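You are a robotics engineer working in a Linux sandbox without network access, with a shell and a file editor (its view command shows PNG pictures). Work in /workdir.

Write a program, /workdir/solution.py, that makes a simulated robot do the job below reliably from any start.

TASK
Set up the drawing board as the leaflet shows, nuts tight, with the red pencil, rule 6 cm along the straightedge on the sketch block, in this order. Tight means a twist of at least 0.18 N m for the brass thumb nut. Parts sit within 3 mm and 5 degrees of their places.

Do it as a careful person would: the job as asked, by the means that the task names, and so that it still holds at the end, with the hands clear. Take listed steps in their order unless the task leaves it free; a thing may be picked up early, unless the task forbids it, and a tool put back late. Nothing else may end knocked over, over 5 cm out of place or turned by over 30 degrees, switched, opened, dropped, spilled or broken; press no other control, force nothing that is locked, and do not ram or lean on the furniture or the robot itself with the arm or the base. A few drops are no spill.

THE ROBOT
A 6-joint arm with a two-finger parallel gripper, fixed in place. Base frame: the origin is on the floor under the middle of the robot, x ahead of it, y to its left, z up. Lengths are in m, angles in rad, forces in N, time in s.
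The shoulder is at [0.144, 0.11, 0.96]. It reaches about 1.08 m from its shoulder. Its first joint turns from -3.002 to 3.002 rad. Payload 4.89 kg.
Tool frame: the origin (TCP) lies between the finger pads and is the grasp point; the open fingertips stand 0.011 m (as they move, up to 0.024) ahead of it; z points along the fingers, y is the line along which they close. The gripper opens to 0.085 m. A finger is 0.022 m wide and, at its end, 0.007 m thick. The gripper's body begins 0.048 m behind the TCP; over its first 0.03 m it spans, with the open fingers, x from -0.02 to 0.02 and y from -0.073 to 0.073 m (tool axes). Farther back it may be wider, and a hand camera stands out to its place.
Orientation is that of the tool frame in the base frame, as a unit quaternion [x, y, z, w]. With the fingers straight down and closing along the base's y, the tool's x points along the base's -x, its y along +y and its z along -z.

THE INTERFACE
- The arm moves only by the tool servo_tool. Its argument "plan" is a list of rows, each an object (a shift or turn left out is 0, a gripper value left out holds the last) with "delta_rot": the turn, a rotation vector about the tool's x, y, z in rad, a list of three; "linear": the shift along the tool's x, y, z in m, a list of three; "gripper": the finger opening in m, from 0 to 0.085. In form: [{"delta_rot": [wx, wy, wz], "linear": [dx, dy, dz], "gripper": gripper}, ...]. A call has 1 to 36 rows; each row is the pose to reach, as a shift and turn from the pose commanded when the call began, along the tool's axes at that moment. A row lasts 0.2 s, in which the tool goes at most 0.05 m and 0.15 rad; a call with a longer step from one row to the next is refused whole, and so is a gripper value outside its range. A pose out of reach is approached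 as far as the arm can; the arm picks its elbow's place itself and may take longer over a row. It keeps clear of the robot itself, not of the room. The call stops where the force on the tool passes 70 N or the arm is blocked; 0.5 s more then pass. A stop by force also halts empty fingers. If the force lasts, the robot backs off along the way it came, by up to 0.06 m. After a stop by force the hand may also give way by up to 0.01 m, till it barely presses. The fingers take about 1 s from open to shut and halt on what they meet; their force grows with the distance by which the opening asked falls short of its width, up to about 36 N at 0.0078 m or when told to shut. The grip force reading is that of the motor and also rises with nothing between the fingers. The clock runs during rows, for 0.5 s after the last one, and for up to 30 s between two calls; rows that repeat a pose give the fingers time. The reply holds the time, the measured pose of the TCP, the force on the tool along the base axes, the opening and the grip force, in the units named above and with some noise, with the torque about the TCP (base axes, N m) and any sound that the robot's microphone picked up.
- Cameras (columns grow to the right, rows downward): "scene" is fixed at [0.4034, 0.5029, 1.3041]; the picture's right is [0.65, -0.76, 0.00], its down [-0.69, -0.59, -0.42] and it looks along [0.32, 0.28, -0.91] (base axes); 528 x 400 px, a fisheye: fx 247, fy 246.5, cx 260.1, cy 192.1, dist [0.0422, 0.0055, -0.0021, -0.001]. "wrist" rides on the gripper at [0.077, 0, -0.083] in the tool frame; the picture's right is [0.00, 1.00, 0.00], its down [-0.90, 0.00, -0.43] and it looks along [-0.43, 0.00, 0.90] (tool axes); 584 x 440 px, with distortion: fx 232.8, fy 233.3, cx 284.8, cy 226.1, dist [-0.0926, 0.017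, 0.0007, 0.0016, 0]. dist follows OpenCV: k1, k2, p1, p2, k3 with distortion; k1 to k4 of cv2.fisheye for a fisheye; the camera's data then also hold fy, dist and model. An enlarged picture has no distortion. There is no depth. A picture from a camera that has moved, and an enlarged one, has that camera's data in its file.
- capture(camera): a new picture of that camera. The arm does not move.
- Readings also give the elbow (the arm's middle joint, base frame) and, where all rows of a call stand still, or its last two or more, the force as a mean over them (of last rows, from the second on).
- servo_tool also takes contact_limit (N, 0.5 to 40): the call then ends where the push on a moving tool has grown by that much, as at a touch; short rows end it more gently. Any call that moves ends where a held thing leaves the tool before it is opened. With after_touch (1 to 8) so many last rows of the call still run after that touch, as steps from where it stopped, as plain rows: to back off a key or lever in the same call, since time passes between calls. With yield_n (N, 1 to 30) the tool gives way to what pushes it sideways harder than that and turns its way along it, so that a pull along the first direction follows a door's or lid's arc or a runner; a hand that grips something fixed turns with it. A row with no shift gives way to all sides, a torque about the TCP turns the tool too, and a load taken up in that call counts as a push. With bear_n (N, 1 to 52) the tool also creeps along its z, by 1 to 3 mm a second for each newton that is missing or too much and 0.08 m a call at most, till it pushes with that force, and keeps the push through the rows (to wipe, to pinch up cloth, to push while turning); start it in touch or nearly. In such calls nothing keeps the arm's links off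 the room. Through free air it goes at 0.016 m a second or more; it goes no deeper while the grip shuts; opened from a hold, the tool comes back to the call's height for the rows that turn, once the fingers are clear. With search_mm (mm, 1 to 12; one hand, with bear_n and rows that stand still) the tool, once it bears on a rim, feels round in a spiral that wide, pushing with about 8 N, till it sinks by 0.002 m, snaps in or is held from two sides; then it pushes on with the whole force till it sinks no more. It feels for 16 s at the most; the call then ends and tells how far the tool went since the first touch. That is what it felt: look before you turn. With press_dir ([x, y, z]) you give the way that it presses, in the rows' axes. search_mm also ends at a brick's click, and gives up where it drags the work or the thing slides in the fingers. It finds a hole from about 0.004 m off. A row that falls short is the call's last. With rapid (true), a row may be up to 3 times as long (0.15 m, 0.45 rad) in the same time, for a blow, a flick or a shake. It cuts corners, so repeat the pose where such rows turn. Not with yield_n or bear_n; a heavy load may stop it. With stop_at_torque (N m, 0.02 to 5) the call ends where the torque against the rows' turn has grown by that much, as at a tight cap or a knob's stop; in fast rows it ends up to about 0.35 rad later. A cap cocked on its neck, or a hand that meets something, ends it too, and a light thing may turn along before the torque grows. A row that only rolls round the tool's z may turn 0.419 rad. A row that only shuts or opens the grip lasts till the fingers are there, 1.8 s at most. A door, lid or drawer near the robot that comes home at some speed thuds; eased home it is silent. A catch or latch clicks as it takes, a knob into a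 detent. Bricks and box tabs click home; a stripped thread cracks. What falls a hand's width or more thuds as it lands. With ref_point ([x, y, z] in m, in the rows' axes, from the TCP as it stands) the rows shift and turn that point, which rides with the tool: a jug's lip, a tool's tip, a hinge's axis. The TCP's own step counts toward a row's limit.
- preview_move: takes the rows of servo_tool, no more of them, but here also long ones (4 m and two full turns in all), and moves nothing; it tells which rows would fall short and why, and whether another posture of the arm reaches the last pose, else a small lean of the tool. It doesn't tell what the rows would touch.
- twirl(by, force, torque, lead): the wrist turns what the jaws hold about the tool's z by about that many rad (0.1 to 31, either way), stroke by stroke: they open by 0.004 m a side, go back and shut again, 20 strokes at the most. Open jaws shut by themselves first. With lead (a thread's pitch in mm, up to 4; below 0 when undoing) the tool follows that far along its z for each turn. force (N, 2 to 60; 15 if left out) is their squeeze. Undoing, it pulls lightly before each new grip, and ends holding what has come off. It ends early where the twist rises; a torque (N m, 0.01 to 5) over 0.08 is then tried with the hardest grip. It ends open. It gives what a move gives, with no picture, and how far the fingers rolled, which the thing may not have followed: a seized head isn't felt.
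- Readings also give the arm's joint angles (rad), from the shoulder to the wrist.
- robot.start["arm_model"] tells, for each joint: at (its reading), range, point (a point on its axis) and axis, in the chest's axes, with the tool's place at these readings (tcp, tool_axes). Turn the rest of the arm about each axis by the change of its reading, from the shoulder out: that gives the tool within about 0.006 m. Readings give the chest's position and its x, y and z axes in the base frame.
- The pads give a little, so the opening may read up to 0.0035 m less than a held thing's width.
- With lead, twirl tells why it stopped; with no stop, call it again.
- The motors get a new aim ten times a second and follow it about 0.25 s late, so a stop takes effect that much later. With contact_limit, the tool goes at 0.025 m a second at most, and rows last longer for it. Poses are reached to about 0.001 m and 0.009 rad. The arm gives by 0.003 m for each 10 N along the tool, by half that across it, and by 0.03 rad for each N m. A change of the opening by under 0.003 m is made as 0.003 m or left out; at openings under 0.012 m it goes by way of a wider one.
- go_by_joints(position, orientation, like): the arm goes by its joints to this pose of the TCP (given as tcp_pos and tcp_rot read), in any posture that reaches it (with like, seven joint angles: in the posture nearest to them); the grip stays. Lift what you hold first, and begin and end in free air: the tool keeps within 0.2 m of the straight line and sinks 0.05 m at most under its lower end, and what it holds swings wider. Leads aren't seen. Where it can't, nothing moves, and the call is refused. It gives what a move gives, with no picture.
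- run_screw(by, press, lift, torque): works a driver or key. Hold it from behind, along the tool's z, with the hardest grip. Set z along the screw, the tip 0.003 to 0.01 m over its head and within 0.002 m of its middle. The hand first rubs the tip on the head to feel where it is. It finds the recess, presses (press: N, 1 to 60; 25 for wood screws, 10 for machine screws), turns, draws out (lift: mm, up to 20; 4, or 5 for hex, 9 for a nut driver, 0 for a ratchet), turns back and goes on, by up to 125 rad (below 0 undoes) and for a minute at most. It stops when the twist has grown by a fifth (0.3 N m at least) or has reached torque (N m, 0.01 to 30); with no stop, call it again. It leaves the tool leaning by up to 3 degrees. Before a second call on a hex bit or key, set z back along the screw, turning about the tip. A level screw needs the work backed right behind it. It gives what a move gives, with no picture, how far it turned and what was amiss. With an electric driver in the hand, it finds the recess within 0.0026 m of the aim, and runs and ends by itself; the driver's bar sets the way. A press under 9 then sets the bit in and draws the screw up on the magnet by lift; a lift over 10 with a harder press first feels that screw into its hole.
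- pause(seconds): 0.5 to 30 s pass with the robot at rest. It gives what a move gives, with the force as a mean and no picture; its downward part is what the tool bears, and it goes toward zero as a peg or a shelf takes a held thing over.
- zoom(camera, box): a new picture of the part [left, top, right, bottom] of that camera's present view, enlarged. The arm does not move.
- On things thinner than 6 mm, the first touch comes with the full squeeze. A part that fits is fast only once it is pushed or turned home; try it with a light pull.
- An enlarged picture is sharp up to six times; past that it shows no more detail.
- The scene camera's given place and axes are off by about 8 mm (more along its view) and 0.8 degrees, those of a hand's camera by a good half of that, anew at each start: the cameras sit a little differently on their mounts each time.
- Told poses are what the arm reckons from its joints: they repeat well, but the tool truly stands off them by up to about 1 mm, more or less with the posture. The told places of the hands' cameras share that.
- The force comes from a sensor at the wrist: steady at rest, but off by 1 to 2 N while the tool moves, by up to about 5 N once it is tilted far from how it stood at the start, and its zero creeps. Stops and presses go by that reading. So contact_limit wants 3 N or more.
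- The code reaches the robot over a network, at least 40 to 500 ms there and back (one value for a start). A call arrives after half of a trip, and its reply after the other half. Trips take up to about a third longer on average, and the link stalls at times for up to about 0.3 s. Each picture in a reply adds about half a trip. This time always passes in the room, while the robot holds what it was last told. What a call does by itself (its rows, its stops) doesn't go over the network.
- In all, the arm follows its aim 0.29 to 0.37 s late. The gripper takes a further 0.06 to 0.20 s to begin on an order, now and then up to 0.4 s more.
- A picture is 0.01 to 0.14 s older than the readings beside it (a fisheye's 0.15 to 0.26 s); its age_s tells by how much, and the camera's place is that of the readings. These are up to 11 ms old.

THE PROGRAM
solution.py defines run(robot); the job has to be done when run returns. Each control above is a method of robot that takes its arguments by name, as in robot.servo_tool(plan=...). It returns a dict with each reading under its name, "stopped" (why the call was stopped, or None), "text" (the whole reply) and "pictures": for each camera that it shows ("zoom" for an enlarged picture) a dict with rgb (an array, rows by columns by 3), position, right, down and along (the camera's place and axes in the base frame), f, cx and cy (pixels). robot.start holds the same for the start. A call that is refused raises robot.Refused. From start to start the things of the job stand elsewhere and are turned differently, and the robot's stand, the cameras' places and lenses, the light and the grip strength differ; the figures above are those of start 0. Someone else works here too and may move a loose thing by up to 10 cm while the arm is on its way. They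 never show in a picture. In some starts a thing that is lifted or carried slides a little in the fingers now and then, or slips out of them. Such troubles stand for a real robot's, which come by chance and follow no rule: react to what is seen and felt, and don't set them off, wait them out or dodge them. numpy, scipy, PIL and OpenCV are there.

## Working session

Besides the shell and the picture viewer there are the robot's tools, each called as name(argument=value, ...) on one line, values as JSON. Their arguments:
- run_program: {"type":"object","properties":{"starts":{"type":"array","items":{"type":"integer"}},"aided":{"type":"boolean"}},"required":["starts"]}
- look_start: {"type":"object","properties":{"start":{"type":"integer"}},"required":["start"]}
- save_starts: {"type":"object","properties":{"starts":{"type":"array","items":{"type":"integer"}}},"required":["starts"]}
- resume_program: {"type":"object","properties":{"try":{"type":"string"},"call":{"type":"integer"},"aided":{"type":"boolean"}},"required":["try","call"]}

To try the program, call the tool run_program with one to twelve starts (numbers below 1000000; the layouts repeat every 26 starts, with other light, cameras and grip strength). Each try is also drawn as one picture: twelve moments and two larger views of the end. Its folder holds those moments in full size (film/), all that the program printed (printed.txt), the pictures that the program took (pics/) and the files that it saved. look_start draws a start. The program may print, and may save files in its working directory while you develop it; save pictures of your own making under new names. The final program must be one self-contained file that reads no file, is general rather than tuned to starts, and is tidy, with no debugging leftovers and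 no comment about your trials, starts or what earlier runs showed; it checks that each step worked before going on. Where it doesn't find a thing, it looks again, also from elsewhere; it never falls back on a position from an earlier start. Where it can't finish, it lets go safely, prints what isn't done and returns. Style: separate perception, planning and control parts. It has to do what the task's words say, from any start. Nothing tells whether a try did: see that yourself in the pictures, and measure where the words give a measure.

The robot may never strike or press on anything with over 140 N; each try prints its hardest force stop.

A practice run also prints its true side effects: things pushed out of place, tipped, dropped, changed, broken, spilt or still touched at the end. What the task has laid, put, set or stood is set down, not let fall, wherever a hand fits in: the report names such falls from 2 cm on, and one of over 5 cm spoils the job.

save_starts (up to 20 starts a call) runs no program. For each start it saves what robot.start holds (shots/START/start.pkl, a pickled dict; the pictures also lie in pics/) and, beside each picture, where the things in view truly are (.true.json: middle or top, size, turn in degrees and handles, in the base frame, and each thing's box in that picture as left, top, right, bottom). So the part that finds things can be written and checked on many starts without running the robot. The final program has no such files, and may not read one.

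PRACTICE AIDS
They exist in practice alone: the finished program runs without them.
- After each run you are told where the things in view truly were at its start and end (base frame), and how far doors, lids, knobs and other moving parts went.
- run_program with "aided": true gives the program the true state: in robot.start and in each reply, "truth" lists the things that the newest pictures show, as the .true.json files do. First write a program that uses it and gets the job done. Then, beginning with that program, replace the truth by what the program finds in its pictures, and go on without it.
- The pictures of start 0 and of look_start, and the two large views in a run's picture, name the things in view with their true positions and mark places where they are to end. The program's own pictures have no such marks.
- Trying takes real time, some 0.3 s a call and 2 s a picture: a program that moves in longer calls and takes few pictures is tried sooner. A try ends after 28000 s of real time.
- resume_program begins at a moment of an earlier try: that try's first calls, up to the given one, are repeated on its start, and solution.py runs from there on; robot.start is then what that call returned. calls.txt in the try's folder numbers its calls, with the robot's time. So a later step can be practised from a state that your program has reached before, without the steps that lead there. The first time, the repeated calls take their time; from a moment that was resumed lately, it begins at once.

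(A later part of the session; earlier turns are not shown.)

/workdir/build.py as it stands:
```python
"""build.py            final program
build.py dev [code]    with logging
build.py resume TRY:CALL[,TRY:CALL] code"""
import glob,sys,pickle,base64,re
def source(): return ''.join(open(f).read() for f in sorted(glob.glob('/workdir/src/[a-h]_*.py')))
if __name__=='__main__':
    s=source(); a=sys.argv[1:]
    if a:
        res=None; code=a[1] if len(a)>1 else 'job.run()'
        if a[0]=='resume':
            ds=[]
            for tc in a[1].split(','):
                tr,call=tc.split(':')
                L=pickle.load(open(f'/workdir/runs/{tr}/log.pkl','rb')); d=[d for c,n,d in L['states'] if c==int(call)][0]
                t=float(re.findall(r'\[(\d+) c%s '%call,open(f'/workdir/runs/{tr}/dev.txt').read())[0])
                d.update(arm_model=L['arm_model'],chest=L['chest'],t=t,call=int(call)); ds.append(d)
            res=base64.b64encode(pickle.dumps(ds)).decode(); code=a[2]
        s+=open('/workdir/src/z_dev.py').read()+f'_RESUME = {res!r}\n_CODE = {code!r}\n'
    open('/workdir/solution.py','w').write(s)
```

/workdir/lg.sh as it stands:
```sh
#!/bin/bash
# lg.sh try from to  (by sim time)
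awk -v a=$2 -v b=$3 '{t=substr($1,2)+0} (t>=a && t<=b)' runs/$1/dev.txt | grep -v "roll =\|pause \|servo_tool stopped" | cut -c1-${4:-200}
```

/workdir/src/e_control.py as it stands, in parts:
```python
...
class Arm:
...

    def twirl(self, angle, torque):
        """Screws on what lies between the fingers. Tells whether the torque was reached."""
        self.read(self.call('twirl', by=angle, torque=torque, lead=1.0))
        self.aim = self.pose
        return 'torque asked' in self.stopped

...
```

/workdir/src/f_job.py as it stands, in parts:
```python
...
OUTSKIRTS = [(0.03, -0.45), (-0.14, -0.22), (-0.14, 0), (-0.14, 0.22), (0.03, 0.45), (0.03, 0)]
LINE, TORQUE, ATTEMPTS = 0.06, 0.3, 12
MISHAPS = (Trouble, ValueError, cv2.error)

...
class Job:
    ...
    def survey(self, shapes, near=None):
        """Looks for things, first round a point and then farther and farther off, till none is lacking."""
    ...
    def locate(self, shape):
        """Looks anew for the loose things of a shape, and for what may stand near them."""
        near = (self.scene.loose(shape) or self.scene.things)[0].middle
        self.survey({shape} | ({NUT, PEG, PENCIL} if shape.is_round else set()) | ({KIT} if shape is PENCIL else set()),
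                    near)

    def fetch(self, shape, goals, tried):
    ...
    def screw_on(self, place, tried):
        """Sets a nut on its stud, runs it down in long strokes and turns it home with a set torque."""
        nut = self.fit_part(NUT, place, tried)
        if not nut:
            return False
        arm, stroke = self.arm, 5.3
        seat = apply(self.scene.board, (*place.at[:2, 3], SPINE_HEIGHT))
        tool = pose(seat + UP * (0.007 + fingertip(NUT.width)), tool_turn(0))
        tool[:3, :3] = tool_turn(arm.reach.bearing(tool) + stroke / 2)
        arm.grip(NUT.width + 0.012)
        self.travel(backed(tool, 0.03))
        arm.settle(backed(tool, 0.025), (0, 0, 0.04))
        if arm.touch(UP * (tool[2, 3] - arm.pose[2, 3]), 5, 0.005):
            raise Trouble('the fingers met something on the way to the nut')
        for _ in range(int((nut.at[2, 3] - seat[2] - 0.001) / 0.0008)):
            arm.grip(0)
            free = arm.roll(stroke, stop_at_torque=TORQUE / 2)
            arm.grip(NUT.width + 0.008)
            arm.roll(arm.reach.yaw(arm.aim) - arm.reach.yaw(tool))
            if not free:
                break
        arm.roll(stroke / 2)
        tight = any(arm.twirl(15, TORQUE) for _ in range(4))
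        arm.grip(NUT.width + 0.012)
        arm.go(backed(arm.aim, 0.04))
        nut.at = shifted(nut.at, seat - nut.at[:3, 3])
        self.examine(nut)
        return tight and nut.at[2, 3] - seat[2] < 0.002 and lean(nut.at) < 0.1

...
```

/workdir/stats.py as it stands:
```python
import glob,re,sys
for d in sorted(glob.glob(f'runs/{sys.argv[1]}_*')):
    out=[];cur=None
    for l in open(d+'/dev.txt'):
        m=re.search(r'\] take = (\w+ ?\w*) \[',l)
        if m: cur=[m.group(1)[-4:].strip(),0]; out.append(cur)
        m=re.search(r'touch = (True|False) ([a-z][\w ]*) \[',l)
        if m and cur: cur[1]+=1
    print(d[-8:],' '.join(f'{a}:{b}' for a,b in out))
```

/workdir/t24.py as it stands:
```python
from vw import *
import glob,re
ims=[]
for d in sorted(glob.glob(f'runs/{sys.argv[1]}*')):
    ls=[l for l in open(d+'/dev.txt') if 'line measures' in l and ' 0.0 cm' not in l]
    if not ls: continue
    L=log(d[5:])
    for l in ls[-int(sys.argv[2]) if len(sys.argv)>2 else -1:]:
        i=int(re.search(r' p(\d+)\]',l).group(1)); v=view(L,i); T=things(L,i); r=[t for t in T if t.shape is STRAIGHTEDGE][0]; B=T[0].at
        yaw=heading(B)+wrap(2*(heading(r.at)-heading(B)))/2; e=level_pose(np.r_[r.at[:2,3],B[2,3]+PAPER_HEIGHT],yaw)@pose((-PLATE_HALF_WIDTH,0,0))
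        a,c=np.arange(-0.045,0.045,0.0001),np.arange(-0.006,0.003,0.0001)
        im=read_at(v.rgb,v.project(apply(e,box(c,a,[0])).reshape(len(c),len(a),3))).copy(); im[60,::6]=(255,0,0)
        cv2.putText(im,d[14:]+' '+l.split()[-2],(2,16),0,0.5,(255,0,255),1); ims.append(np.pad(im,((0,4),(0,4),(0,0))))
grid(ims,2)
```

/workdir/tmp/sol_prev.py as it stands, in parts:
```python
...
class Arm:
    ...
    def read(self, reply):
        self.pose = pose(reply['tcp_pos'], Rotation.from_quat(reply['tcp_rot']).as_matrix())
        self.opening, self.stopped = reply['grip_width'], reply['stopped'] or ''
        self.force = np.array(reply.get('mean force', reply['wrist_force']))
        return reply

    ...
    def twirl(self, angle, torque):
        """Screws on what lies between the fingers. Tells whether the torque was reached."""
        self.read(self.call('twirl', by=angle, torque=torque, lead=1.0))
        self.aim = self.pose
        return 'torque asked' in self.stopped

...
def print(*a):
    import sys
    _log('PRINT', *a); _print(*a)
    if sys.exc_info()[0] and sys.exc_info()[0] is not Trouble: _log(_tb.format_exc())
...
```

resume_program(try="023_start55", call=351)

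```text
start 55: the program ran to its end; ended at 1251 s after 38 calls; force stops 0; side effects: none; picture: runs/024_start55/film.png
truly, at the start (base frame, m): sketch block middle [0.668, 0.62, 0.747], turned -59.0 degrees; steel straightedge middle [0.872, 0.34, 0.757], turned -90.0 degrees; brass peg middle [0.758, 0.169, 0.761], turned 47.0 degrees; brass peg middle [0.655, 0.156, 0.761], turned -121.0 degrees; brass thumb nut middle [0.761, 0.032, 0.742], turned 177.0 degrees; brass thumb nut middle [0.824, 0.03, 0.739], turned 86.0 degrees; red pencil middle [0.828, 0.12, 0.815], turned -90.0 degrees; beech drawing board middle [0.715, 0.34, 0.762], turned -90.0 degrees
truly, at the end (base frame, m): sketch block middle [0.722, 0.339, 0.767], turned -90.0 degrees; steel straightedge middle [0.872, 0.34, 0.757], turned -90.0 degrees; brass peg middle [0.758, 0.169, 0.761], turned 47.0 degrees; brass peg middle [0.655, 0.156, 0.761], turned -121.0 degrees; brass thumb nut middle [0.794, 0.394, 0.782], turned -39.0 degrees; brass thumb nut middle [0.795, 0.284, 0.782], turned 162.0 degrees; red pencil middle [0.828, 0.118, 0.815], turned -90.0 degrees; ruling kit board middle [0.75, 0.37, 0.762], turned -90.0 degrees; beech drawing board middle [0.71, 0.338, 0.762], turned -90.0 degrees; drawing board leaflet middle [1.032, 0.352, 0.863], turned -90.0 degrees
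base t 1026.5 Mz [0.01, 0.0, 0.0] w 0.0345 g 0.0 None 
time: 1026.5
tcp_pos: [0.7951, 0.2834, 0.8057]
tcp_rot: [-0.099, 0.995, 0.0, -0.001]
wrist_force: [0.1, 0.0, 0.3]
mean force: [-0.01, -0.17, 0.18]
ft_torque: [0.01, 0.0, 0.0]
grip_width: 0.0345
grasp_force: 0.0
joint angles: [0.197, 0.885, 0.0, 1.166, 2.051, 1.571, -0.002]
elbow: [0.3812, 0.0712, 1.229]
chest position: [0.0, 0.0, 0.9599]
chest axes: [[1.0, 0.0, 0.0], [0.0, 1.0, 0.0], [0.0, 0.0, 1.0]]
grip t 1027.8 Mz [0.03, 0.02, -0.03] w 0.0253 g 23.1 None 
roll t 1030.0 Mz [0.04, 0.03, 0.01] w 0.0253 g 23.3 None 
grip t 1036.2 Mz [0.04, 0.0, -0.02] w 0.0255 g 22.8 None 
roll t 1038.4 Mz [0.17, 0.0, 0.01] w 0.0255 g 22.4 None 
0 [0.08, 0.03, 0.01] [0.08, -0.01, -0.02] 22.8
1 [0.0, -0.02, -0.02] [0.02, -0.02, -0.04] 22.2
2 [0.03, 0.0, 0.01] [0.02, 0.02, -0.04] 23.1
3 [0.03, 0.0, 0.05] [0.01, -0.02, 0.02] 22.8
4 [0.02, 0.02, 0.14] [0.06, -0.04, 0.04] 23.2
5 [0.08, 0.07, 0.2] [0.1, 0.06, 0.08] 22.6
6 [-0.07, 0.02, 0.1] [-0.05, -0.03, 0.03] 22.6
7 [0.08, 0.03, 0.03] [0.08, 0.14, 0.01] 23.0
8 [-0.01, 0.06, 0.16] [-0.01, -0.06, 0.07] 22.3
9 [0.02, 0.02, 0.05] [-0.01, -0.07, -0.04] 22.8
10 [0.04, 0.05, 0.25] [0.05, -0.01, 0.08] 23.2
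11 [0.02, 0.05, 0.12] [0.01, 0.06, 0.05] 22.6
open t 1069.7 Mz [0.0, 0.01, -0.02] w 0.034 g 0.0 None 
tw60 t 1092.4 Mz [0.12, -0.04, -0.03] w 0.0396 g 0.0 4.992 
time: 1092.4
tcp_pos: [0.7946, 0.2841, 0.806]
tcp_rot: [0.701, 0.713, -0.001, 0.003]
wrist_force: [-0.1, -0.8, 0.5]
mean force: [0.0, -0.87, 0.53]
ft_torque: [0.12, -0.04, -0.03]
grip_width: 0.0396
grasp_force: 0.0
joint angles: [0.199, 0.883, 0.0, 1.169, 2.056, 1.576, 1.752]
elbow: [0.3809, 0.072, 1.2301]
chest position: [0.0, 0.0, 0.9599]
chest axes: [[1.0, 0.0, 0.0], [0.0, 1.0, 0.0], [0.0, 0.0, 1.0]]
fingers rolled: 4.992
strokes: 3
tw15 t 1122.6 Mz [-0.01, -0.05, -0.02] w 0.038 g 0.1 4.992 
tw60 .25 t 1166.8 Mz [0.05, -0.04, -0.02] w 0.0396 g 0.1 4.992 
tw60 .22 t 1228.9 Mz [-0.08, 0.08, -0.02] w 0.0389 g 0.1 4.573 the twist at the wrist rose to the torque asked for
tw15 .22 t 1250.5 Mz [-0.06, 0.07, -0.01] w 0.0391 g 0.1 4.992
```

```bash
cd /workdir && cat > solution.py <<'E'
import numpy as np
def run(robot):
    def nut():
        t=robot.capture(camera='wrist').get('truth') or []
        t+=robot.capture(camera='scene').get('truth') or []
        return [{k:v for k,v in x.items() if k not in('box','size','name','handles')} for x in t if 'nut' in str(x.get('name',x)) and abs(x['middle'][1]-0.284)<0.02][:1]
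    def show(tag,o): print(tag,'t',o['time'],'Mz',o['ft_torque'][2],'j7',o['joint angles'][6],o.get('fingers rolled'),(o['stopped'] or '')[:70],nut())
    def roll(a,step=0.4,**k):
        return robot.servo_tool(plan=[dict(delta_rot=[0,0,float(p)]) for p in np.linspace(0,a,int(abs(a)/step)+2)[1:]],**k)
    grip=lambda w: robot.servo_tool(plan=[dict(gripper=w)])
    def back():
        o=grip(0.034); j=o['joint angles'][6]; roll(-2.6-j); return grip(0.0)
    show('base',robot.pause(seconds=0.5))
    grip(0.0); show('roll',roll(2.6)); back(); show('roll',roll(2.8))
    for k in range(10):
        show(f'step{k}',roll(0.1))
    for tq in (0.12,0.16,0.2,0.25,0.3,0.35):
        back(); show(f'fast {tq}',roll(5.2,stop_at_torque=tq))
    grip(0.034); o=robot.pause(seconds=0.5); roll(-o['joint angles'][6])
    show('tw',robot.twirl(by=8,torque=0.3,lead=1.0))
E
```

```text
(no output)
```

resume_program(try="023_start55", call=351, aided=true)

```text
start 55: the program crashed; ended at 1027 s after 3 calls; force stops 0; side effects: none; picture: runs/025_start55/film.png
truly, at the start (base frame, m): sketch block middle [0.668, 0.62, 0.747], turned -59.0 degrees; steel straightedge middle [0.872, 0.34, 0.757], turned -90.0 degrees; brass peg middle [0.758, 0.169, 0.761], turned 47.0 degrees; brass peg middle [0.655, 0.156, 0.761], turned -121.0 degrees; brass thumb nut middle [0.761, 0.032, 0.742], turned 177.0 degrees; brass thumb nut middle [0.824, 0.03, 0.739], turned 86.0 degrees; red pencil middle [0.828, 0.12, 0.815], turned -90.0 degrees; beech drawing board middle [0.715, 0.34, 0.762], turned -90.0 degrees
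truly, at the end (base frame, m): sketch block middle [0.722, 0.339, 0.767], turned -90.0 degrees; steel straightedge middle [0.872, 0.34, 0.757], turned -90.0 degrees; brass peg middle [0.758, 0.169, 0.761], turned 47.0 degrees; brass peg middle [0.655, 0.156, 0.761], turned -121.0 degrees; brass thumb nut middle [0.794, 0.393, 0.782], turned -39.0 degrees; brass thumb nut middle [0.795, 0.283, 0.783], turned 173.0 degrees; red pencil middle [0.828, 0.118, 0.815], turned -90.0 degrees; ruling kit board middle [0.75, 0.37, 0.762], turned -90.0 degrees; beech drawing board middle [0.71, 0.338, 0.762], turned -90.0 degrees; drawing board leaflet middle [1.032, 0.352, 0.863], turned -90.0 degrees
Traceback (most recent call last):
  File "solution.py", line 13, in run
    show('base',robot.pause(seconds=0.5))
    ~~~~^^^^^^^^^^^^^^^^^^^^^^^^^^^^^^^^^
  File "solution.py", line 7, in show
    def show(tag,o): print(tag,'t',o['time'],'Mz',o['ft_torque'][2],'j7',o['joint angles'][6],o.get('fingers rolled'),(o['stopped'] or '')[:70],nut())
                                                                                                                                                ~~~^^
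  File "solution.py", line 6, in nut
    return [{k:v for k,v in x.items() if k not in('box','size','name','handles')} for x in t if 'nut' in str(x.get('name',x)) and abs(x['middle'][1]-0.284)<0.02][:1]
                                                                                                                                      ~^^^^^^^^^^
KeyError: 'middle'
```

```bash
cd /workdir && cat $(ls shots/104/pics/*scene.true.json | head -1) | head -c 900
```

```text
{"time_s": 0.0, "things": [{"name": "sketch block", "centre": [0.687, 0.658, 0.747], "size": [0.16, 0.17, 0.016], "yaw": -117.0, "tilt": 0, "foot_top_z": [0.739, 0.755], "box": [15, 158, 46, 187]}, {"name": "steel straightedge", "centre": [0.772, 0.39, 0.757], "size": [0.232, 0.044, 0.02], "yaw": -90.0, "tilt": 0, "foot_top_z": [0.747, 0.767], "box": [53, 158, 86, 168]}, {"name": "brass peg", "centre": [0.814, 0.16, 0.752], "size": [0.015, 0.015, 0.045], "yaw": 96.0, "tilt": 0, "foot_top_z": [0.73, 0.775]}, {"name": "brass peg", "centre": [0.529, 0.113, 0.761], "size": [0.015, 0.015, 0.045], "yaw": 155.0, "tilt": 0, "foot_top_z": [0.739, 0.784], "box": [72, 194, 80, 205]}, {"name": "brass thumb nut", "centre": [0.589, 0.083, 0.742], "size": [0.026, 0.026, 0.015], "yaw": -173.0, "tilt": 50, "foot_top_z": [0.726, 0.758], "box": [89, 190, 96, 197]}, {"name": "brass thumb nut", "centre": [0.
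```

```bash
cd /workdir && python3 - <<'E'
s=open('solution.py').read()
s=s.replace("""        return [{k:v for k,v in x.items() if k not in('box','size','name','handles')} for x in t if 'nut' in str(x.get('name',x)) and abs(x['middle'][1]-0.284)<0.02][:1]""","""        return [(x['yaw'],x['centre'][2]) for x in t if 'nut' in x['name'] and abs(x['centre'][1]-0.284)<0.02][:1]""").replace("        t+=robot.capture(camera='scene').get('truth') or []\n","")
open('solution.py','w').write(s)
E
```

```text
(no output)
```

resume_program(try="023_start55", call=351, aided=true)

```text
start 55: the program ran to its end; ended at 1164 s after 65 calls; force stops 0; side effects: none; picture: runs/026_start55/film.png
truly, at the start (base frame, m): sketch block middle [0.668, 0.62, 0.747], turned -59.0 degrees; steel straightedge middle [0.872, 0.34, 0.757], turned -90.0 degrees; brass peg middle [0.758, 0.169, 0.761], turned 47.0 degrees; brass peg middle [0.655, 0.156, 0.761], turned -121.0 degrees; brass thumb nut middle [0.761, 0.032, 0.742], turned 177.0 degrees; brass thumb nut middle [0.824, 0.03, 0.739], turned 86.0 degrees; red pencil middle [0.828, 0.12, 0.815], turned -90.0 degrees; beech drawing board middle [0.715, 0.34, 0.762], turned -90.0 degrees
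truly, at the end (base frame, m): sketch block middle [0.722, 0.339, 0.767], turned -90.0 degrees; steel straightedge middle [0.872, 0.34, 0.757], turned -90.0 degrees; brass peg middle [0.758, 0.169, 0.761], turned 47.0 degrees; brass peg middle [0.655, 0.156, 0.761], turned -121.0 degrees; brass thumb nut middle [0.794, 0.393, 0.782], turned -39.0 degrees; brass thumb nut middle [0.795, 0.283, 0.782], turned 163.0 degrees; red pencil middle [0.828, 0.118, 0.815], turned -90.0 degrees; ruling kit board middle [0.75, 0.37, 0.762], turned -90.0 degrees; beech drawing board middle [0.71, 0.338, 0.762], turned -90.0 degrees; drawing board leaflet middle [1.032, 0.352, 0.863], turned -90.0 degrees
base t 1026.0 Mz -0.01 j7 -0.002 None  [(173.0, 0.783)]
roll t 1029.8 Mz 0.03 j7 2.601 None  [(25.0, 0.783)]
roll t 1038.6 Mz 0.01 j7 0.202 None  [(-135.0, 0.783)]
step0 t 1039.9 Mz 0.02 j7 0.304 None  [(-141.0, 0.783)]
step1 t 1041.1 Mz 0.03 j7 0.401 None  [(-147.0, 0.783)]
step2 t 1042.4 Mz 0.03 j7 0.506 None  [(-153.0, 0.783)]
step3 t 1043.6 Mz 0.04 j7 0.604 None  [(-158.0, 0.782)]
step4 t 1045.0 Mz 0.0 j7 0.703 None  [(-164.0, 0.782)]
step5 t 1046.3 Mz 0.03 j7 0.803 None  [(-170.0, 0.782)]
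step6 t 1047.5 Mz 0.06 j7 0.901 None  [(-175.0, 0.782)]
step7 t 1048.8 Mz 0.09 j7 0.998 None  [(180.0, 0.782)]
step8 t 1050.9 Mz 0.04 j7 1.098 None  [(174.0, 0.782)]
step9 t 1052.2 Mz 0.22 j7 1.196 None  [(171.0, 0.782)]
fast 0.12 t 1059.9 Mz -0.18 j7 -2.478 None stopped in row 2: the torque grew by the amount asked; the commanded p [(168.0, 0.782)]
fast 0.16 t 1064.8 Mz 0.0 j7 -2.36 None stopped in row 3: the torque grew by the amount asked; the commanded p [(-168.0, 0.782)]
fast 0.2 t 1070.0 Mz 0.01 j7 -1.883 None stopped in row 4: the torque grew by the amount asked; the commanded p [(167.0, 0.782)]
fast 0.25 t 1080.0 Mz 0.06 j7 2.604 None  [(166.0, 0.782)]
fast 0.3 t 1092.6 Mz 0.08 j7 2.599 None  [(165.0, 0.782)]
fast 0.35 t 1105.7 Mz 0.08 j7 2.597 None  [(165.0, 0.782)]
tw t 1163.9 Mz -0.01 j7 -1.443 7.994  [(163.0, 0.782)]
```

```bash
cd /workdir && cat ed.py && python3 - <<'E'
from ed import *
import inspect
E
python3 - <<'E'
def sub(f,a,b):
    s=open(f).read(); assert s.count(a)==1,(a,s.count(a)); open(f,'w').write(s.replace(a,b))
f='/workdir/src/f_job.py'
sub(f,"""        self.survey({shape} | ({NUT, PEG, PENCIL} if shape.is_round else set()) | ({KIT} if shape is PENCIL else set()),
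                    near)
""","""        self.survey({shape, *SOUGHT_WITH.get(shape, ())}, near)
""")
sub(f,"""LINE, TORQUE, ATTEMPTS = 0.06, 0.3, 12
""","""SOUGHT_WITH = {NUT: (PEG, PENCIL), PEG: (NUT, PENCIL), PENCIL: (NUT, PEG, KIT)}

# Pairs of torque and squeeze: where the pads slip on a nut, they squeeze harder and ask less, yet more than tight.
TWISTS = [(0.3, 15), (0.3, 60), (0.26, 60), (0.22, 60), (0.22, 60)]
LINE, ATTEMPTS = 0.06, 12
""")
sub(f,"stop_at_torque=TORQUE / 2","stop_at_torque=0.15")
sub(f,"any(arm.twirl(15, TORQUE) for _ in range(4))","any(arm.twirl(15, *twist) for twist in TWISTS)")
f='/workdir/src/e_control.py'
sub(f,"def twirl(self, angle, torque):","def twirl(self, angle, torque, squeeze):")
sub(f,"by=angle, torque=torque, lead=1.0","by=angle, torque=torque, force=squeeze, lead=1.0")
E
awk 'length>120' src/[a-f]_*.py; python3 build.py resume 023_start55:311 "job.insist(job.screw_on, NUT_PLACES[1], [])"; python3 -c "import solution"
```

```text
import os; os.chdir('/workdir')
def edit(p,*pairs):
    p='src/'+p; s=open(p).read()
    for a,b in zip(pairs[::2],pairs[1::2]):
        assert s.count(a)==1,(p,a,s.count(a))
        s=s.replace(a,b)
    open(p,'w').write(s)
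def between(p,a,b):
    s=open('src/'+p).read(); return s[s.index(a):s.index(b,s.index(a))]
```

resume_program(try="023_start55", call=311)

```text
start 55: the program ran to its end; ended at 1248 s after 58 calls; force stops 0; side effects: none; picture: runs/027_start55/film.png
truly, at the start (base frame, m): sketch block middle [0.668, 0.62, 0.747], turned -59.0 degrees; steel straightedge middle [0.872, 0.34, 0.757], turned -90.0 degrees; brass peg middle [0.758, 0.169, 0.761], turned 47.0 degrees; brass peg middle [0.655, 0.156, 0.761], turned -121.0 degrees; brass thumb nut middle [0.761, 0.032, 0.742], turned 177.0 degrees; brass thumb nut middle [0.824, 0.03, 0.739], turned 86.0 degrees; red pencil middle [0.828, 0.12, 0.815], turned -90.0 degrees; beech drawing board middle [0.715, 0.34, 0.762], turned -90.0 degrees
truly, at the end (base frame, m): sketch block middle [0.722, 0.339, 0.767], turned -90.0 degrees; steel straightedge middle [0.872, 0.34, 0.757], turned -90.0 degrees; brass peg middle [0.758, 0.169, 0.761], turned 47.0 degrees; brass peg middle [0.655, 0.156, 0.761], turned -121.0 degrees; brass thumb nut middle [0.794, 0.394, 0.782], turned -39.0 degrees; brass thumb nut middle [0.795, 0.284, 0.782], turned 163.0 degrees; red pencil middle [0.828, 0.118, 0.815], turned -90.0 degrees; ruling kit board middle [0.75, 0.37, 0.762], turned -90.0 degrees; beech drawing board middle [0.71, 0.338, 0.762], turned -90.0 degrees; drawing board leaflet middle [1.032, 0.352, 0.863], turned -90.0 degrees
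```

```bash
cd /workdir && ./lg.sh 027_start55 0 9999 200 | tail -12; python3 build.py dev
```

```text
[946 c323 p6] track_board = True [0.6899 0.338  0.7593] yaw 0.36 s0.77
[946 c323 p6] examine = thumb nut [104.8 -55.   21.9] lean 0.0 yaw 16.7 s0.90
[946 c323 p6] fit_part = True
[961 c328 p6] touch = False [0.7957 0.284  0.8062]
[1090 c354 p6]    twirl it turns too hard, or the strokes slip, at about 0.27 N m [0.7954, 0.2837, 0.8054] F [0.0, -0.27, 0.69] M [0.01, 0.0, -0.01] w 0.0389 {'fingers rolled': 9.093}
[1154 c355 p6]    twirl  [0.7944, 0.284, 0.8041] F [-0.24, 0.31, 0.44] M [-0.04, -0.06, -0.02] w 0.0384 {'fingers rolled': 10.926}
[1220 c356 p6]    twirl  [0.7949, 0.2836, 0.8037] F [-0.27, 0.2, 1.67] M [-0.03, -0.04, -0.02] w 0.0384 {'fingers rolled': 5.079}
[1234 c357 p6]    twirl the twist at the wrist rose to the torque asked for [0.7949, 0.2835, 0.8037] F [0.83, 0.59, 0.82] M [-0.08, 0.09, -0.01] w 0.0389 {'fingers rolled': 0.017}
[1248 c369 p12] track_board = True [0.6899 0.338  0.7593] yaw 0.33 s0.77
[1248 c369 p12] examine = thumb nut [104.9 -54.9  15.8] lean 0.0 yaw 18.0 s0.92
[1248 c369 p12] screw_on = True
[1248 c369 p12] END real 420
```

run_program(starts=[39,40,41,42,43,44,61,62,63,64,78,79])

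```text
start 39: the program ran to its end; ended at 1127 s after 631 calls; force stops 0; side effects: none; picture: runs/028_start39/film.png
truly, at the start (base frame, m): sketch block middle [0.73, 0.495, 0.747], turned -90.0 degrees; steel straightedge middle [0.872, 0.24, 0.757], turned -90.0 degrees; brass peg middle [0.624, 0.085, 0.761], turned 106.0 degrees; brass peg middle [0.924, -0.007, 0.752], turned 70.0 degrees; brass thumb nut middle [0.686, -0.045, 0.746], turned -121.0 degrees; brass thumb nut middle [0.788, 0.055, 0.746], turned -42.0 degrees; red pencil middle [0.828, 0.02, 0.815], turned -90.0 degrees; beech drawing board middle [0.715, 0.24, 0.762], turned -90.0 degrees; ruling kit board middle [0.75, 0.27, 0.762], turned -90.0 degrees
truly, at the end (base frame, m): sketch block middle [0.725, 0.24, 0.767], turned -90.0 degrees; steel straightedge middle [0.695, 0.24, 0.774], turned -91.0 degrees; brass peg middle [0.695, 0.343, 0.771], turned 120.0 degrees; brass peg middle [0.693, 0.137, 0.771], turned 52.0 degrees; brass thumb nut middle [0.798, 0.184, 0.782], turned -145.0 degrees; brass thumb nut middle [0.799, 0.294, 0.782], turned -52.0 degrees; red pencil middle [0.832, 0.02, 0.815], turned -105.0 degrees; beech drawing board middle [0.714, 0.239, 0.762], turned -91.0 degrees; ruling kit board middle [0.75, 0.27, 0.762], turned -90.0 degrees; drawing board leaflet middle [1.028, 0.27, 0.863], turned -90.0 degrees
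Mishap: the red pencil does not go home.
The line measures 6.2 cm.
The board is set up and the line is ruled.

start 40: the program ran to its end; ended at 1154 s after 599 calls; force stops 0; side effects: none; picture: runs/028_start40/film.png
truly, at the start (base frame, m): sketch block middle [0.719, 0.641, 0.747], turned -7.0 degrees; steel straightedge middle [0.872, 0.34, 0.757], turned -90.0 degrees; brass thumb nut middle [0.89, 0.112, 0.746], turned 171.0 degrees; brass thumb nut middle [0.9, 0.065, 0.746], turned -37.0 degrees; red pencil middle [0.828, 0.12, 0.815], turned -90.0 degrees
truly, at the end (base frame, m): sketch block middle [0.727, 0.341, 0.767], turned -90.0 degrees; steel straightedge middle [0.696, 0.341, 0.774], turned -90.0 degrees; brass peg middle [0.696, 0.238, 0.772], turned 142.0 degrees; brass thumb nut middle [0.8, 0.396, 0.782], turned -155.0 degrees; brass thumb nut middle [0.8, 0.286, 0.782], turned -51.0 degrees; red pencil middle [0.831, 0.119, 0.815], turned -90.0 degrees; beech drawing board middle [0.715, 0.34, 0.762], turned -90.0 degrees; ruling kit board middle [0.75, 0.37, 0.762], turned -90.0 degrees; drawing board leaflet middle [1.028, 0.37, 0.863], turned -90.0 degrees
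Mishap: the fingers met something on the way to the thumb nut.
The line measures 6.1 cm.
The board is set up and the line is ruled.

start 41: the program ran to its end; ended at 1098 s after 548 calls; force stops 0; side effects: none; picture: runs/028_start41/film.png
truly, at the start (base frame, m): sketch block middle [0.65, 0.625, 0.747], turned -109.0 degrees; steel straightedge middle [0.779, 0.226, 0.755], turned -87.0 degrees; brass peg middle [0.776, 0.086, 0.761], turned -149.0 degrees; brass peg middle [0.561, 0.097, 0.761], turned -72.0 degrees; brass thumb nut middle [0.692, 0.026, 0.737], turned 59.0 degrees; brass thumb nut middle [0.504, 0.029, 0.739], turned 174.0 degrees; red pencil middle [0.728, 0.12, 0.815], turned -90.0 degrees
truly, at the end (base frame, m): sketch block middle [0.626, 0.341, 0.767], turned -90.0 degrees; steel straightedge middle [0.595, 0.341, 0.774], turned -90.0 degrees; brass peg middle [0.596, 0.238, 0.772], turned -158.0 degrees; brass peg middle [0.595, 0.444, 0.772], turned -36.0 degrees; brass thumb nut middle [0.699, 0.396, 0.782], turned -43.0 degrees; brass thumb nut middle [0.699, 0.286, 0.782], turned -109.0 degrees; red pencil middle [0.728, 0.118, 0.815], turned -90.0 degrees; beech drawing board middle [0.614, 0.34, 0.762], turned -90.0 degrees; ruling kit board middle [0.65, 0.37, 0.762], turned -90.0 degrees
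The line measures 6.1 cm.
The board is set up and the line is ruled.

start 42: the program ran to its end; ended at 1175 s after 633 calls; force stops 0; side effects: none; picture: runs/028_start42/film.png
truly, at the start (base frame, m): sketch block middle [0.539, 0.533, 0.747], turned 178.0 degrees; steel straightedge middle [0.772, 0.29, 0.757], turned -90.0 degrees; brass peg middle [0.48, -0.017, 0.752], turned 113.0 degrees; brass peg middle [0.512, 0.134, 0.761], turned 32.0 degrees; brass thumb nut middle [0.692, 0.121, 0.746], turned 132.0 degrees; brass thumb nut middle [0.492, 0.037, 0.746], turned 104.0 degrees; red pencil middle [0.728, 0.07, 0.815], turned -90.0 degrees
truly, at the end (base frame, m): sketch block middle [0.627, 0.29, 0.767], turned -90.0 degrees; steel straightedge middle [0.596, 0.291, 0.774], turned -90.0 degrees; brass peg middle [0.596, 0.188, 0.772], turned 111.0 degrees; brass peg middle [0.596, 0.394, 0.772], turned 65.0 degrees; brass thumb nut middle [0.7, 0.345, 0.782], turned -144.0 degrees; brass thumb nut middle [0.7, 0.235, 0.782], turned 100.0 degrees; red pencil middle [0.729, 0.071, 0.815], turned -123.0 degrees; beech drawing board middle [0.615, 0.29, 0.762], turned -90.0 degrees; ruling kit board middle [0.65, 0.32, 0.762], turned -90.0 degrees; drawing board leaflet middle [0.934, 0.324, 0.863], turned -90.0 degrees
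The line measures 4.4 cm.
The line measures 6.2 cm.
The board is set up and the line is ruled.

start 43: the program ran to its end; ended at 1014 s after 569 calls; force stops 0; side effects: none; picture: runs/028_start43/film.png
truly, at the start (base frame, m): sketch block middle [0.68, 0.595, 0.747], turned -90.0 degrees; steel straightedge middle [0.822, 0.34, 0.757], turned -90.0 degrees; brass peg middle [0.661, 0.49, 0.761], turned 158.0 degrees; brass peg middle [0.646, 0.058, 0.761], turned 6.0 degrees; brass thumb nut middle [0.546, 0.179, 0.746], turned 95.0 degrees; red pencil middle [0.778, 0.12, 0.815], turned -90.0 degrees; beech drawing board middle [0.665, 0.34, 0.762], turned -90.0 degrees
truly, at the end (base frame, m): sketch block middle [0.678, 0.34, 0.767], turned -90.0 degrees; steel straightedge middle [0.647, 0.34, 0.774], turned -90.0 degrees; brass peg middle [0.646, 0.443, 0.772], turned -171.0 degrees; brass peg middle [0.646, 0.238, 0.772], turned 19.0 degrees; brass thumb nut middle [0.75, 0.395, 0.782], turned 75.0 degrees; brass thumb nut middle [0.75, 0.285, 0.782], turned -9.0 degrees; red pencil middle [0.782, 0.119, 0.815], turned -90.0 degrees; beech drawing board middle [0.665, 0.34, 0.762], turned -90.0 degrees; ruling kit board middle [0.7, 0.37, 0.762], turned -90.0 degrees; drawing board leaflet middle [0.978, 0.37, 0.863], turned -90.0 degrees
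The line measures 6.2 cm.
The board is set up and the line is ruled.

start 44: the program ran to its end; ended at 1022 s after 580 calls; force stops 0; side effects: none; picture: runs/028_start44/film.png
truly, at the start (base frame, m): sketch block middle [0.64, 0.58, 0.747], turned 97.0 degrees; steel straightedge middle [0.772, 0.29, 0.757], turned -90.0 degrees; brass peg middle [0.484, 0.031, 0.752], turned 177.0 degrees; brass peg middle [0.482, 0.256, 0.752], turned 108.0 degrees; brass thumb nut middle [0.611, -0.006, 0.746], turned -78.0 degrees; brass thumb nut middle [0.773, -0.005, 0.746], turned 120.0 degrees; red pencil middle [0.728, 0.07, 0.815], turned -90.0 degrees; beech drawing board middle [0.615, 0.29, 0.762], turned -90.0 degrees; ruling kit board middle [0.65, 0.32, 0.762], turned -90.0 degrees; drawing board leaflet middle [0.928, 0.295, 0.863], turned -90.0 degrees
truly, at the end (base frame, m): sketch block middle [0.626, 0.289, 0.767], turned -90.0 degrees; steel straightedge middle [0.596, 0.29, 0.774], turned -90.0 degrees; brass peg middle [0.596, 0.187, 0.772], turned 176.0 degrees; brass thumb nut middle [0.7, 0.235, 0.782], turned -118.0 degrees; brass thumb nut middle [0.7, 0.345, 0.782], turned 139.0 degrees; red pencil middle [0.732, 0.068, 0.815], turned -89.0 degrees; beech drawing board middle [0.615, 0.29, 0.762], turned -90.0 degrees; ruling kit board middle [0.65, 0.32, 0.762], turned -90.0 degrees; drawing board leaflet middle [0.933, 0.292, 0.863], turned -89.0 degrees
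Mishap: the sketch block left the fingers.
The line measures 6.2 cm.
The board is set up and the line is ruled.

start 61: the program ran to its end; ended at 1194 s after 589 calls; force stops 0; side effects: none; picture: runs/028_start61/film.png
truly, at the start (base frame, m): sketch block middle [0.809, 0.619, 0.747], turned -90.0 degrees; steel straightedge middle [0.872, 0.34, 0.757], turned -90.0 degrees; brass peg middle [0.605, 0.124, 0.761], turned -33.0 degrees; brass thumb nut middle [0.687, 0.044, 0.746], turned 170.0 degrees; brass thumb nut middle [0.795, 0.058, 0.746], turned 113.0 degrees; red pencil middle [0.828, 0.12, 0.815], turned -90.0 degrees
truly, at the end (base frame, m): sketch block middle [0.727, 0.34, 0.767], turned -90.0 degrees; steel straightedge middle [0.696, 0.341, 0.774], turned -90.0 degrees; brass peg middle [0.696, 0.238, 0.772], turned -77.0 degrees; brass peg middle [0.696, 0.444, 0.772], turned -2.0 degrees; brass thumb nut middle [0.8, 0.285, 0.782], turned 160.0 degrees; brass thumb nut middle [0.8, 0.395, 0.782], turned 76.0 degrees; red pencil middle [0.832, 0.122, 0.815], turned -90.0 degrees; beech drawing board middle [0.715, 0.34, 0.762], turned -90.0 degrees; ruling kit board middle [0.75, 0.37, 0.762], turned -90.0 degrees; drawing board leaflet middle [1.028, 0.37, 0.863], turned -90.0 degrees
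The line measures 6.2 cm.
The board is set up and the line is ruled.

start 62: the program ran to its end; ended at 1107 s after 546 calls; force stops 0; side effects: none; picture: runs/028_start62/film.png
truly, at the start (base frame, m): sketch block middle [0.715, 0.531, 0.747], turned 178.0 degrees; steel straightedge middle [0.872, 0.24, 0.757], turned -90.0 degrees; brass peg middle [0.778, -0.012, 0.761], turned -72.0 degrees; brass peg middle [0.619, -0.071, 0.752], turned 34.0 degrees; brass thumb nut middle [0.816, -0.074, 0.737], turned -74.0 degrees; red pencil middle [0.828, 0.02, 0.815], turned -90.0 degrees; beech drawing board middle [0.715, 0.24, 0.762], turned -90.0 degrees; ruling kit board middle [0.75, 0.27, 0.762], turned -90.0 degrees
truly, at the end (base frame, m): sketch block middle [0.727, 0.241, 0.767], turned -90.0 degrees; steel straightedge middle [0.696, 0.241, 0.774], turned -90.0 degrees; brass peg middle [0.696, 0.138, 0.772], turned 34.0 degrees; brass thumb nut middle [0.8, 0.186, 0.782], turned 170.0 degrees; brass thumb nut middle [0.8, 0.296, 0.782], turned -60.0 degrees; red pencil middle [0.831, 0.019, 0.815], turned -105.0 degrees; beech drawing board middle [0.715, 0.24, 0.762], turned -90.0 degrees; ruling kit board middle [0.75, 0.27, 0.762], turned -90.0 degrees; drawing board leaflet middle [1.028, 0.27, 0.863], turned -90.0 degrees
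The line measures 6.2 cm.
The board is set up and the line is ruled.

start 63: the program ran to its end; ended at 967 s after 555 calls; force stops 0; side effects: none; picture: runs/028_start63/film.png
truly, at the start (base frame, m): sketch block middle [0.63, 0.495, 0.747], turned -90.0 degrees; steel straightedge middle [0.772, 0.24, 0.757], turned -90.0 degrees; brass peg middle [0.8, -0.044, 0.761], turned -61.0 degrees; brass peg middle [0.79, -0.004, 0.761], turned -69.0 degrees; brass thumb nut middle [0.583, -0.009, 0.746], turned 13.0 degrees; brass thumb nut middle [0.496, 0.025, 0.746], turned 171.0 degrees; red pencil middle [0.728, 0.02, 0.815], turned -90.0 degrees
truly, at the end (base frame, m): sketch block middle [0.627, 0.24, 0.767], turned -89.0 degrees; steel straightedge middle [0.596, 0.242, 0.774], turned -90.0 degrees; brass thumb nut middle [0.7, 0.186, 0.782], turned 152.0 degrees; red pencil middle [0.729, 0.02, 0.815], turned -105.0 degrees; drawing board leaflet middle [0.931, 0.268, 0.863], turned -89.0 degrees
The line measures 6.1 cm.
The board is set up and the line is ruled.

start 64: the program ran to its end; ended at 1539 s after 917 calls; force stops 0; side effects: none; picture: runs/028_start64/film.png
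truly, at the start (base frame, m): sketch block middle [0.568, 0.681, 0.747], turned -177.0 degrees; steel straightedge middle [0.772, 0.39, 0.757], turned -90.0 degrees; brass peg middle [0.541, 0.091, 0.761], turned -3.0 degrees; brass peg middle [0.599, 0.203, 0.761], turned 138.0 degrees; brass thumb nut middle [0.481, 0.188, 0.741], turned 112.0 degrees; brass thumb nut middle [0.69, 0.206, 0.746], turned 119.0 degrees; red pencil middle [0.728, 0.17, 0.815], turned -90.0 degrees; beech drawing board middle [0.615, 0.39, 0.762], turned -90.0 degrees
truly, at the end (base frame, m): sketch block middle [0.628, 0.391, 0.767], turned -90.0 degrees; steel straightedge middle [0.596, 0.392, 0.774], turned -90.0 degrees; brass peg middle [0.596, 0.288, 0.772], turned 14.0 degrees; brass thumb nut middle [0.7, 0.336, 0.782], turned 95.0 degrees; brass thumb nut middle [0.7, 0.446, 0.782], turned 124.0 degrees; red pencil middle [0.728, 0.169, 0.815], turned -90.0 degrees; beech drawing board middle [0.615, 0.391, 0.762], turned -90.0 degrees; ruling kit board middle [0.65, 0.42, 0.762], turned -90.0 degrees
The line measures 6.2 cm.
The board is set up and the line is ruled.

start 78: the program ran to its end; ended at 997 s after 550 calls; force stops 0; side effects: none; picture: runs/028_start78/film.png
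truly, at the start (base frame, m): sketch block middle [0.687, 0.658, 0.747], turned -117.0 degrees; steel straightedge middle [0.772, 0.39, 0.757], turned -90.0 degrees; brass peg middle [0.814, 0.16, 0.752], turned 96.0 degrees; brass peg middle [0.529, 0.113, 0.761], turned 155.0 degrees; brass thumb nut middle [0.589, 0.083, 0.742], turned -173.0 degrees; brass thumb nut middle [0.675, 0.116, 0.746], turned -171.0 degrees; red pencil middle [0.728, 0.17, 0.815], turned -90.0 degrees; beech drawing board middle [0.615, 0.39, 0.762], turned -90.0 degrees
truly, at the end (base frame, m): sketch block middle [0.626, 0.39, 0.767], turned -90.0 degrees; steel straightedge middle [0.595, 0.391, 0.774], turned -90.0 degrees; brass peg middle [0.595, 0.287, 0.772], turned 78.0 degrees; brass peg middle [0.596, 0.493, 0.772], turned -175.0 degrees; brass thumb nut middle [0.699, 0.335, 0.782], turned -87.0 degrees; brass thumb nut middle [0.699, 0.445, 0.782], turned -166.0 degrees; red pencil middle [0.732, 0.17, 0.815], turned -90.0 degrees; beech drawing board middle [0.614, 0.39, 0.762], turned -90.0 degrees; ruling kit board middle [0.65, 0.42, 0.762], turned -90.0 degrees; drawing board leaflet middle [0.928, 0.42, 0.863], turned -90.0 degrees
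The line measures 6.1 cm.
The board is set up and the line is ruled.

start 79: the program ran to its end; ended at 1410 s after 806 calls; force stops 0; side effects: none; picture: runs/028_start79/film.png
truly, at the start (base frame, m): sketch block middle [0.686, 0.519, 0.747], turned -171.0 degrees; steel straightedge middle [0.872, 0.24, 0.757], turned -90.0 degrees; brass peg middle [0.706, -0.068, 0.752], turned 179.0 degrees; brass peg middle [0.895, -0.037, 0.761], turned 73.0 degrees; brass thumb nut middle [0.797, -0.035, 0.746], turned 30.0 degrees; brass thumb nut middle [0.767, 0.08, 0.746], turned 111.0 degrees; red pencil middle [0.828, 0.02, 0.815], turned -90.0 degrees; beech drawing board middle [0.715, 0.24, 0.762], turned -90.0 degrees; ruling kit board middle [0.75, 0.27, 0.762], turned -90.0 degrees
truly, at the end (base frame, m): sketch block middle [0.727, 0.241, 0.767], turned -90.0 degrees; steel straightedge middle [0.696, 0.241, 0.774], turned -90.0 degrees; brass peg middle [0.695, 0.344, 0.771], turned -165.0 degrees; brass peg middle [0.695, 0.138, 0.771], turned -160.0 degrees; brass thumb nut middle [0.8, 0.185, 0.782], turned -28.0 degrees; brass thumb nut middle [0.8, 0.295, 0.782], turned 106.0 degrees; red pencil middle [0.832, 0.02, 0.815], turned -105.0 degrees; beech drawing board middle [0.715, 0.24, 0.762], turned -90.0 degrees; ruling kit board middle [0.75, 0.27, 0.762], turned -90.0 degrees; drawing board leaflet middle [1.033, 0.282, 0.863], turned -89.0 degrees
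Mishap: the thumb nut left the fingers.
Mishap: the peg left the fingers.
Mishap: the red pencil left the fingers.
The line measures 6.2 cm.
The board is set up and the line is ruled.
```

```bash
cd /workdir && python3 t24.py 028 2; python3 stats.py 028 2>&1 | cut -c1-260 | head -40
```

```text
_start39 lock:1 nut:1 nut:1 edge:1 peg:2 peg:2 ncil:17
_start40 lock:4 nut:1 nut:1 edge:1 peg:2 peg:2 ncil:2
_start41 lock:1 nut:1 nut:1 edge:1 peg:2 peg:2 ncil:2
_start42 lock:1 nut:1 nut:1 edge:1 peg:2 peg:2 ncil:2 ncil:2
_start43 lock:2 nut:1 nut:1 edge:1 peg:2 peg:2 ncil:2
_start44 lock:0 lock:1 nut:1 nut:1 edge:1 peg:2 peg:2 ncil:2
_start61 lock:1 lock:1 nut:1 nut:1 edge:1 peg:2 peg:2 ncil:2
_start62 lock:1 nut:1 nut:1 edge:1 peg:2 peg:2 ncil:2
_start63 lock:1 nut:1 nut:1 edge:1 peg:2 peg:2 ncil:2
_start64 lock:1 nut:1 nut:1 edge:1 peg:2 peg:11 peg:2 peg:3 peg:11 peg:2 ncil:2
_start78 lock:1 nut:1 nut:1 edge:1 peg:2 peg:2 ncil:2
_start79 lock:2 nut:1 nut:1 edge:1 peg:2 peg:0 peg:1 peg:2 ncil:1 ncil:10
```

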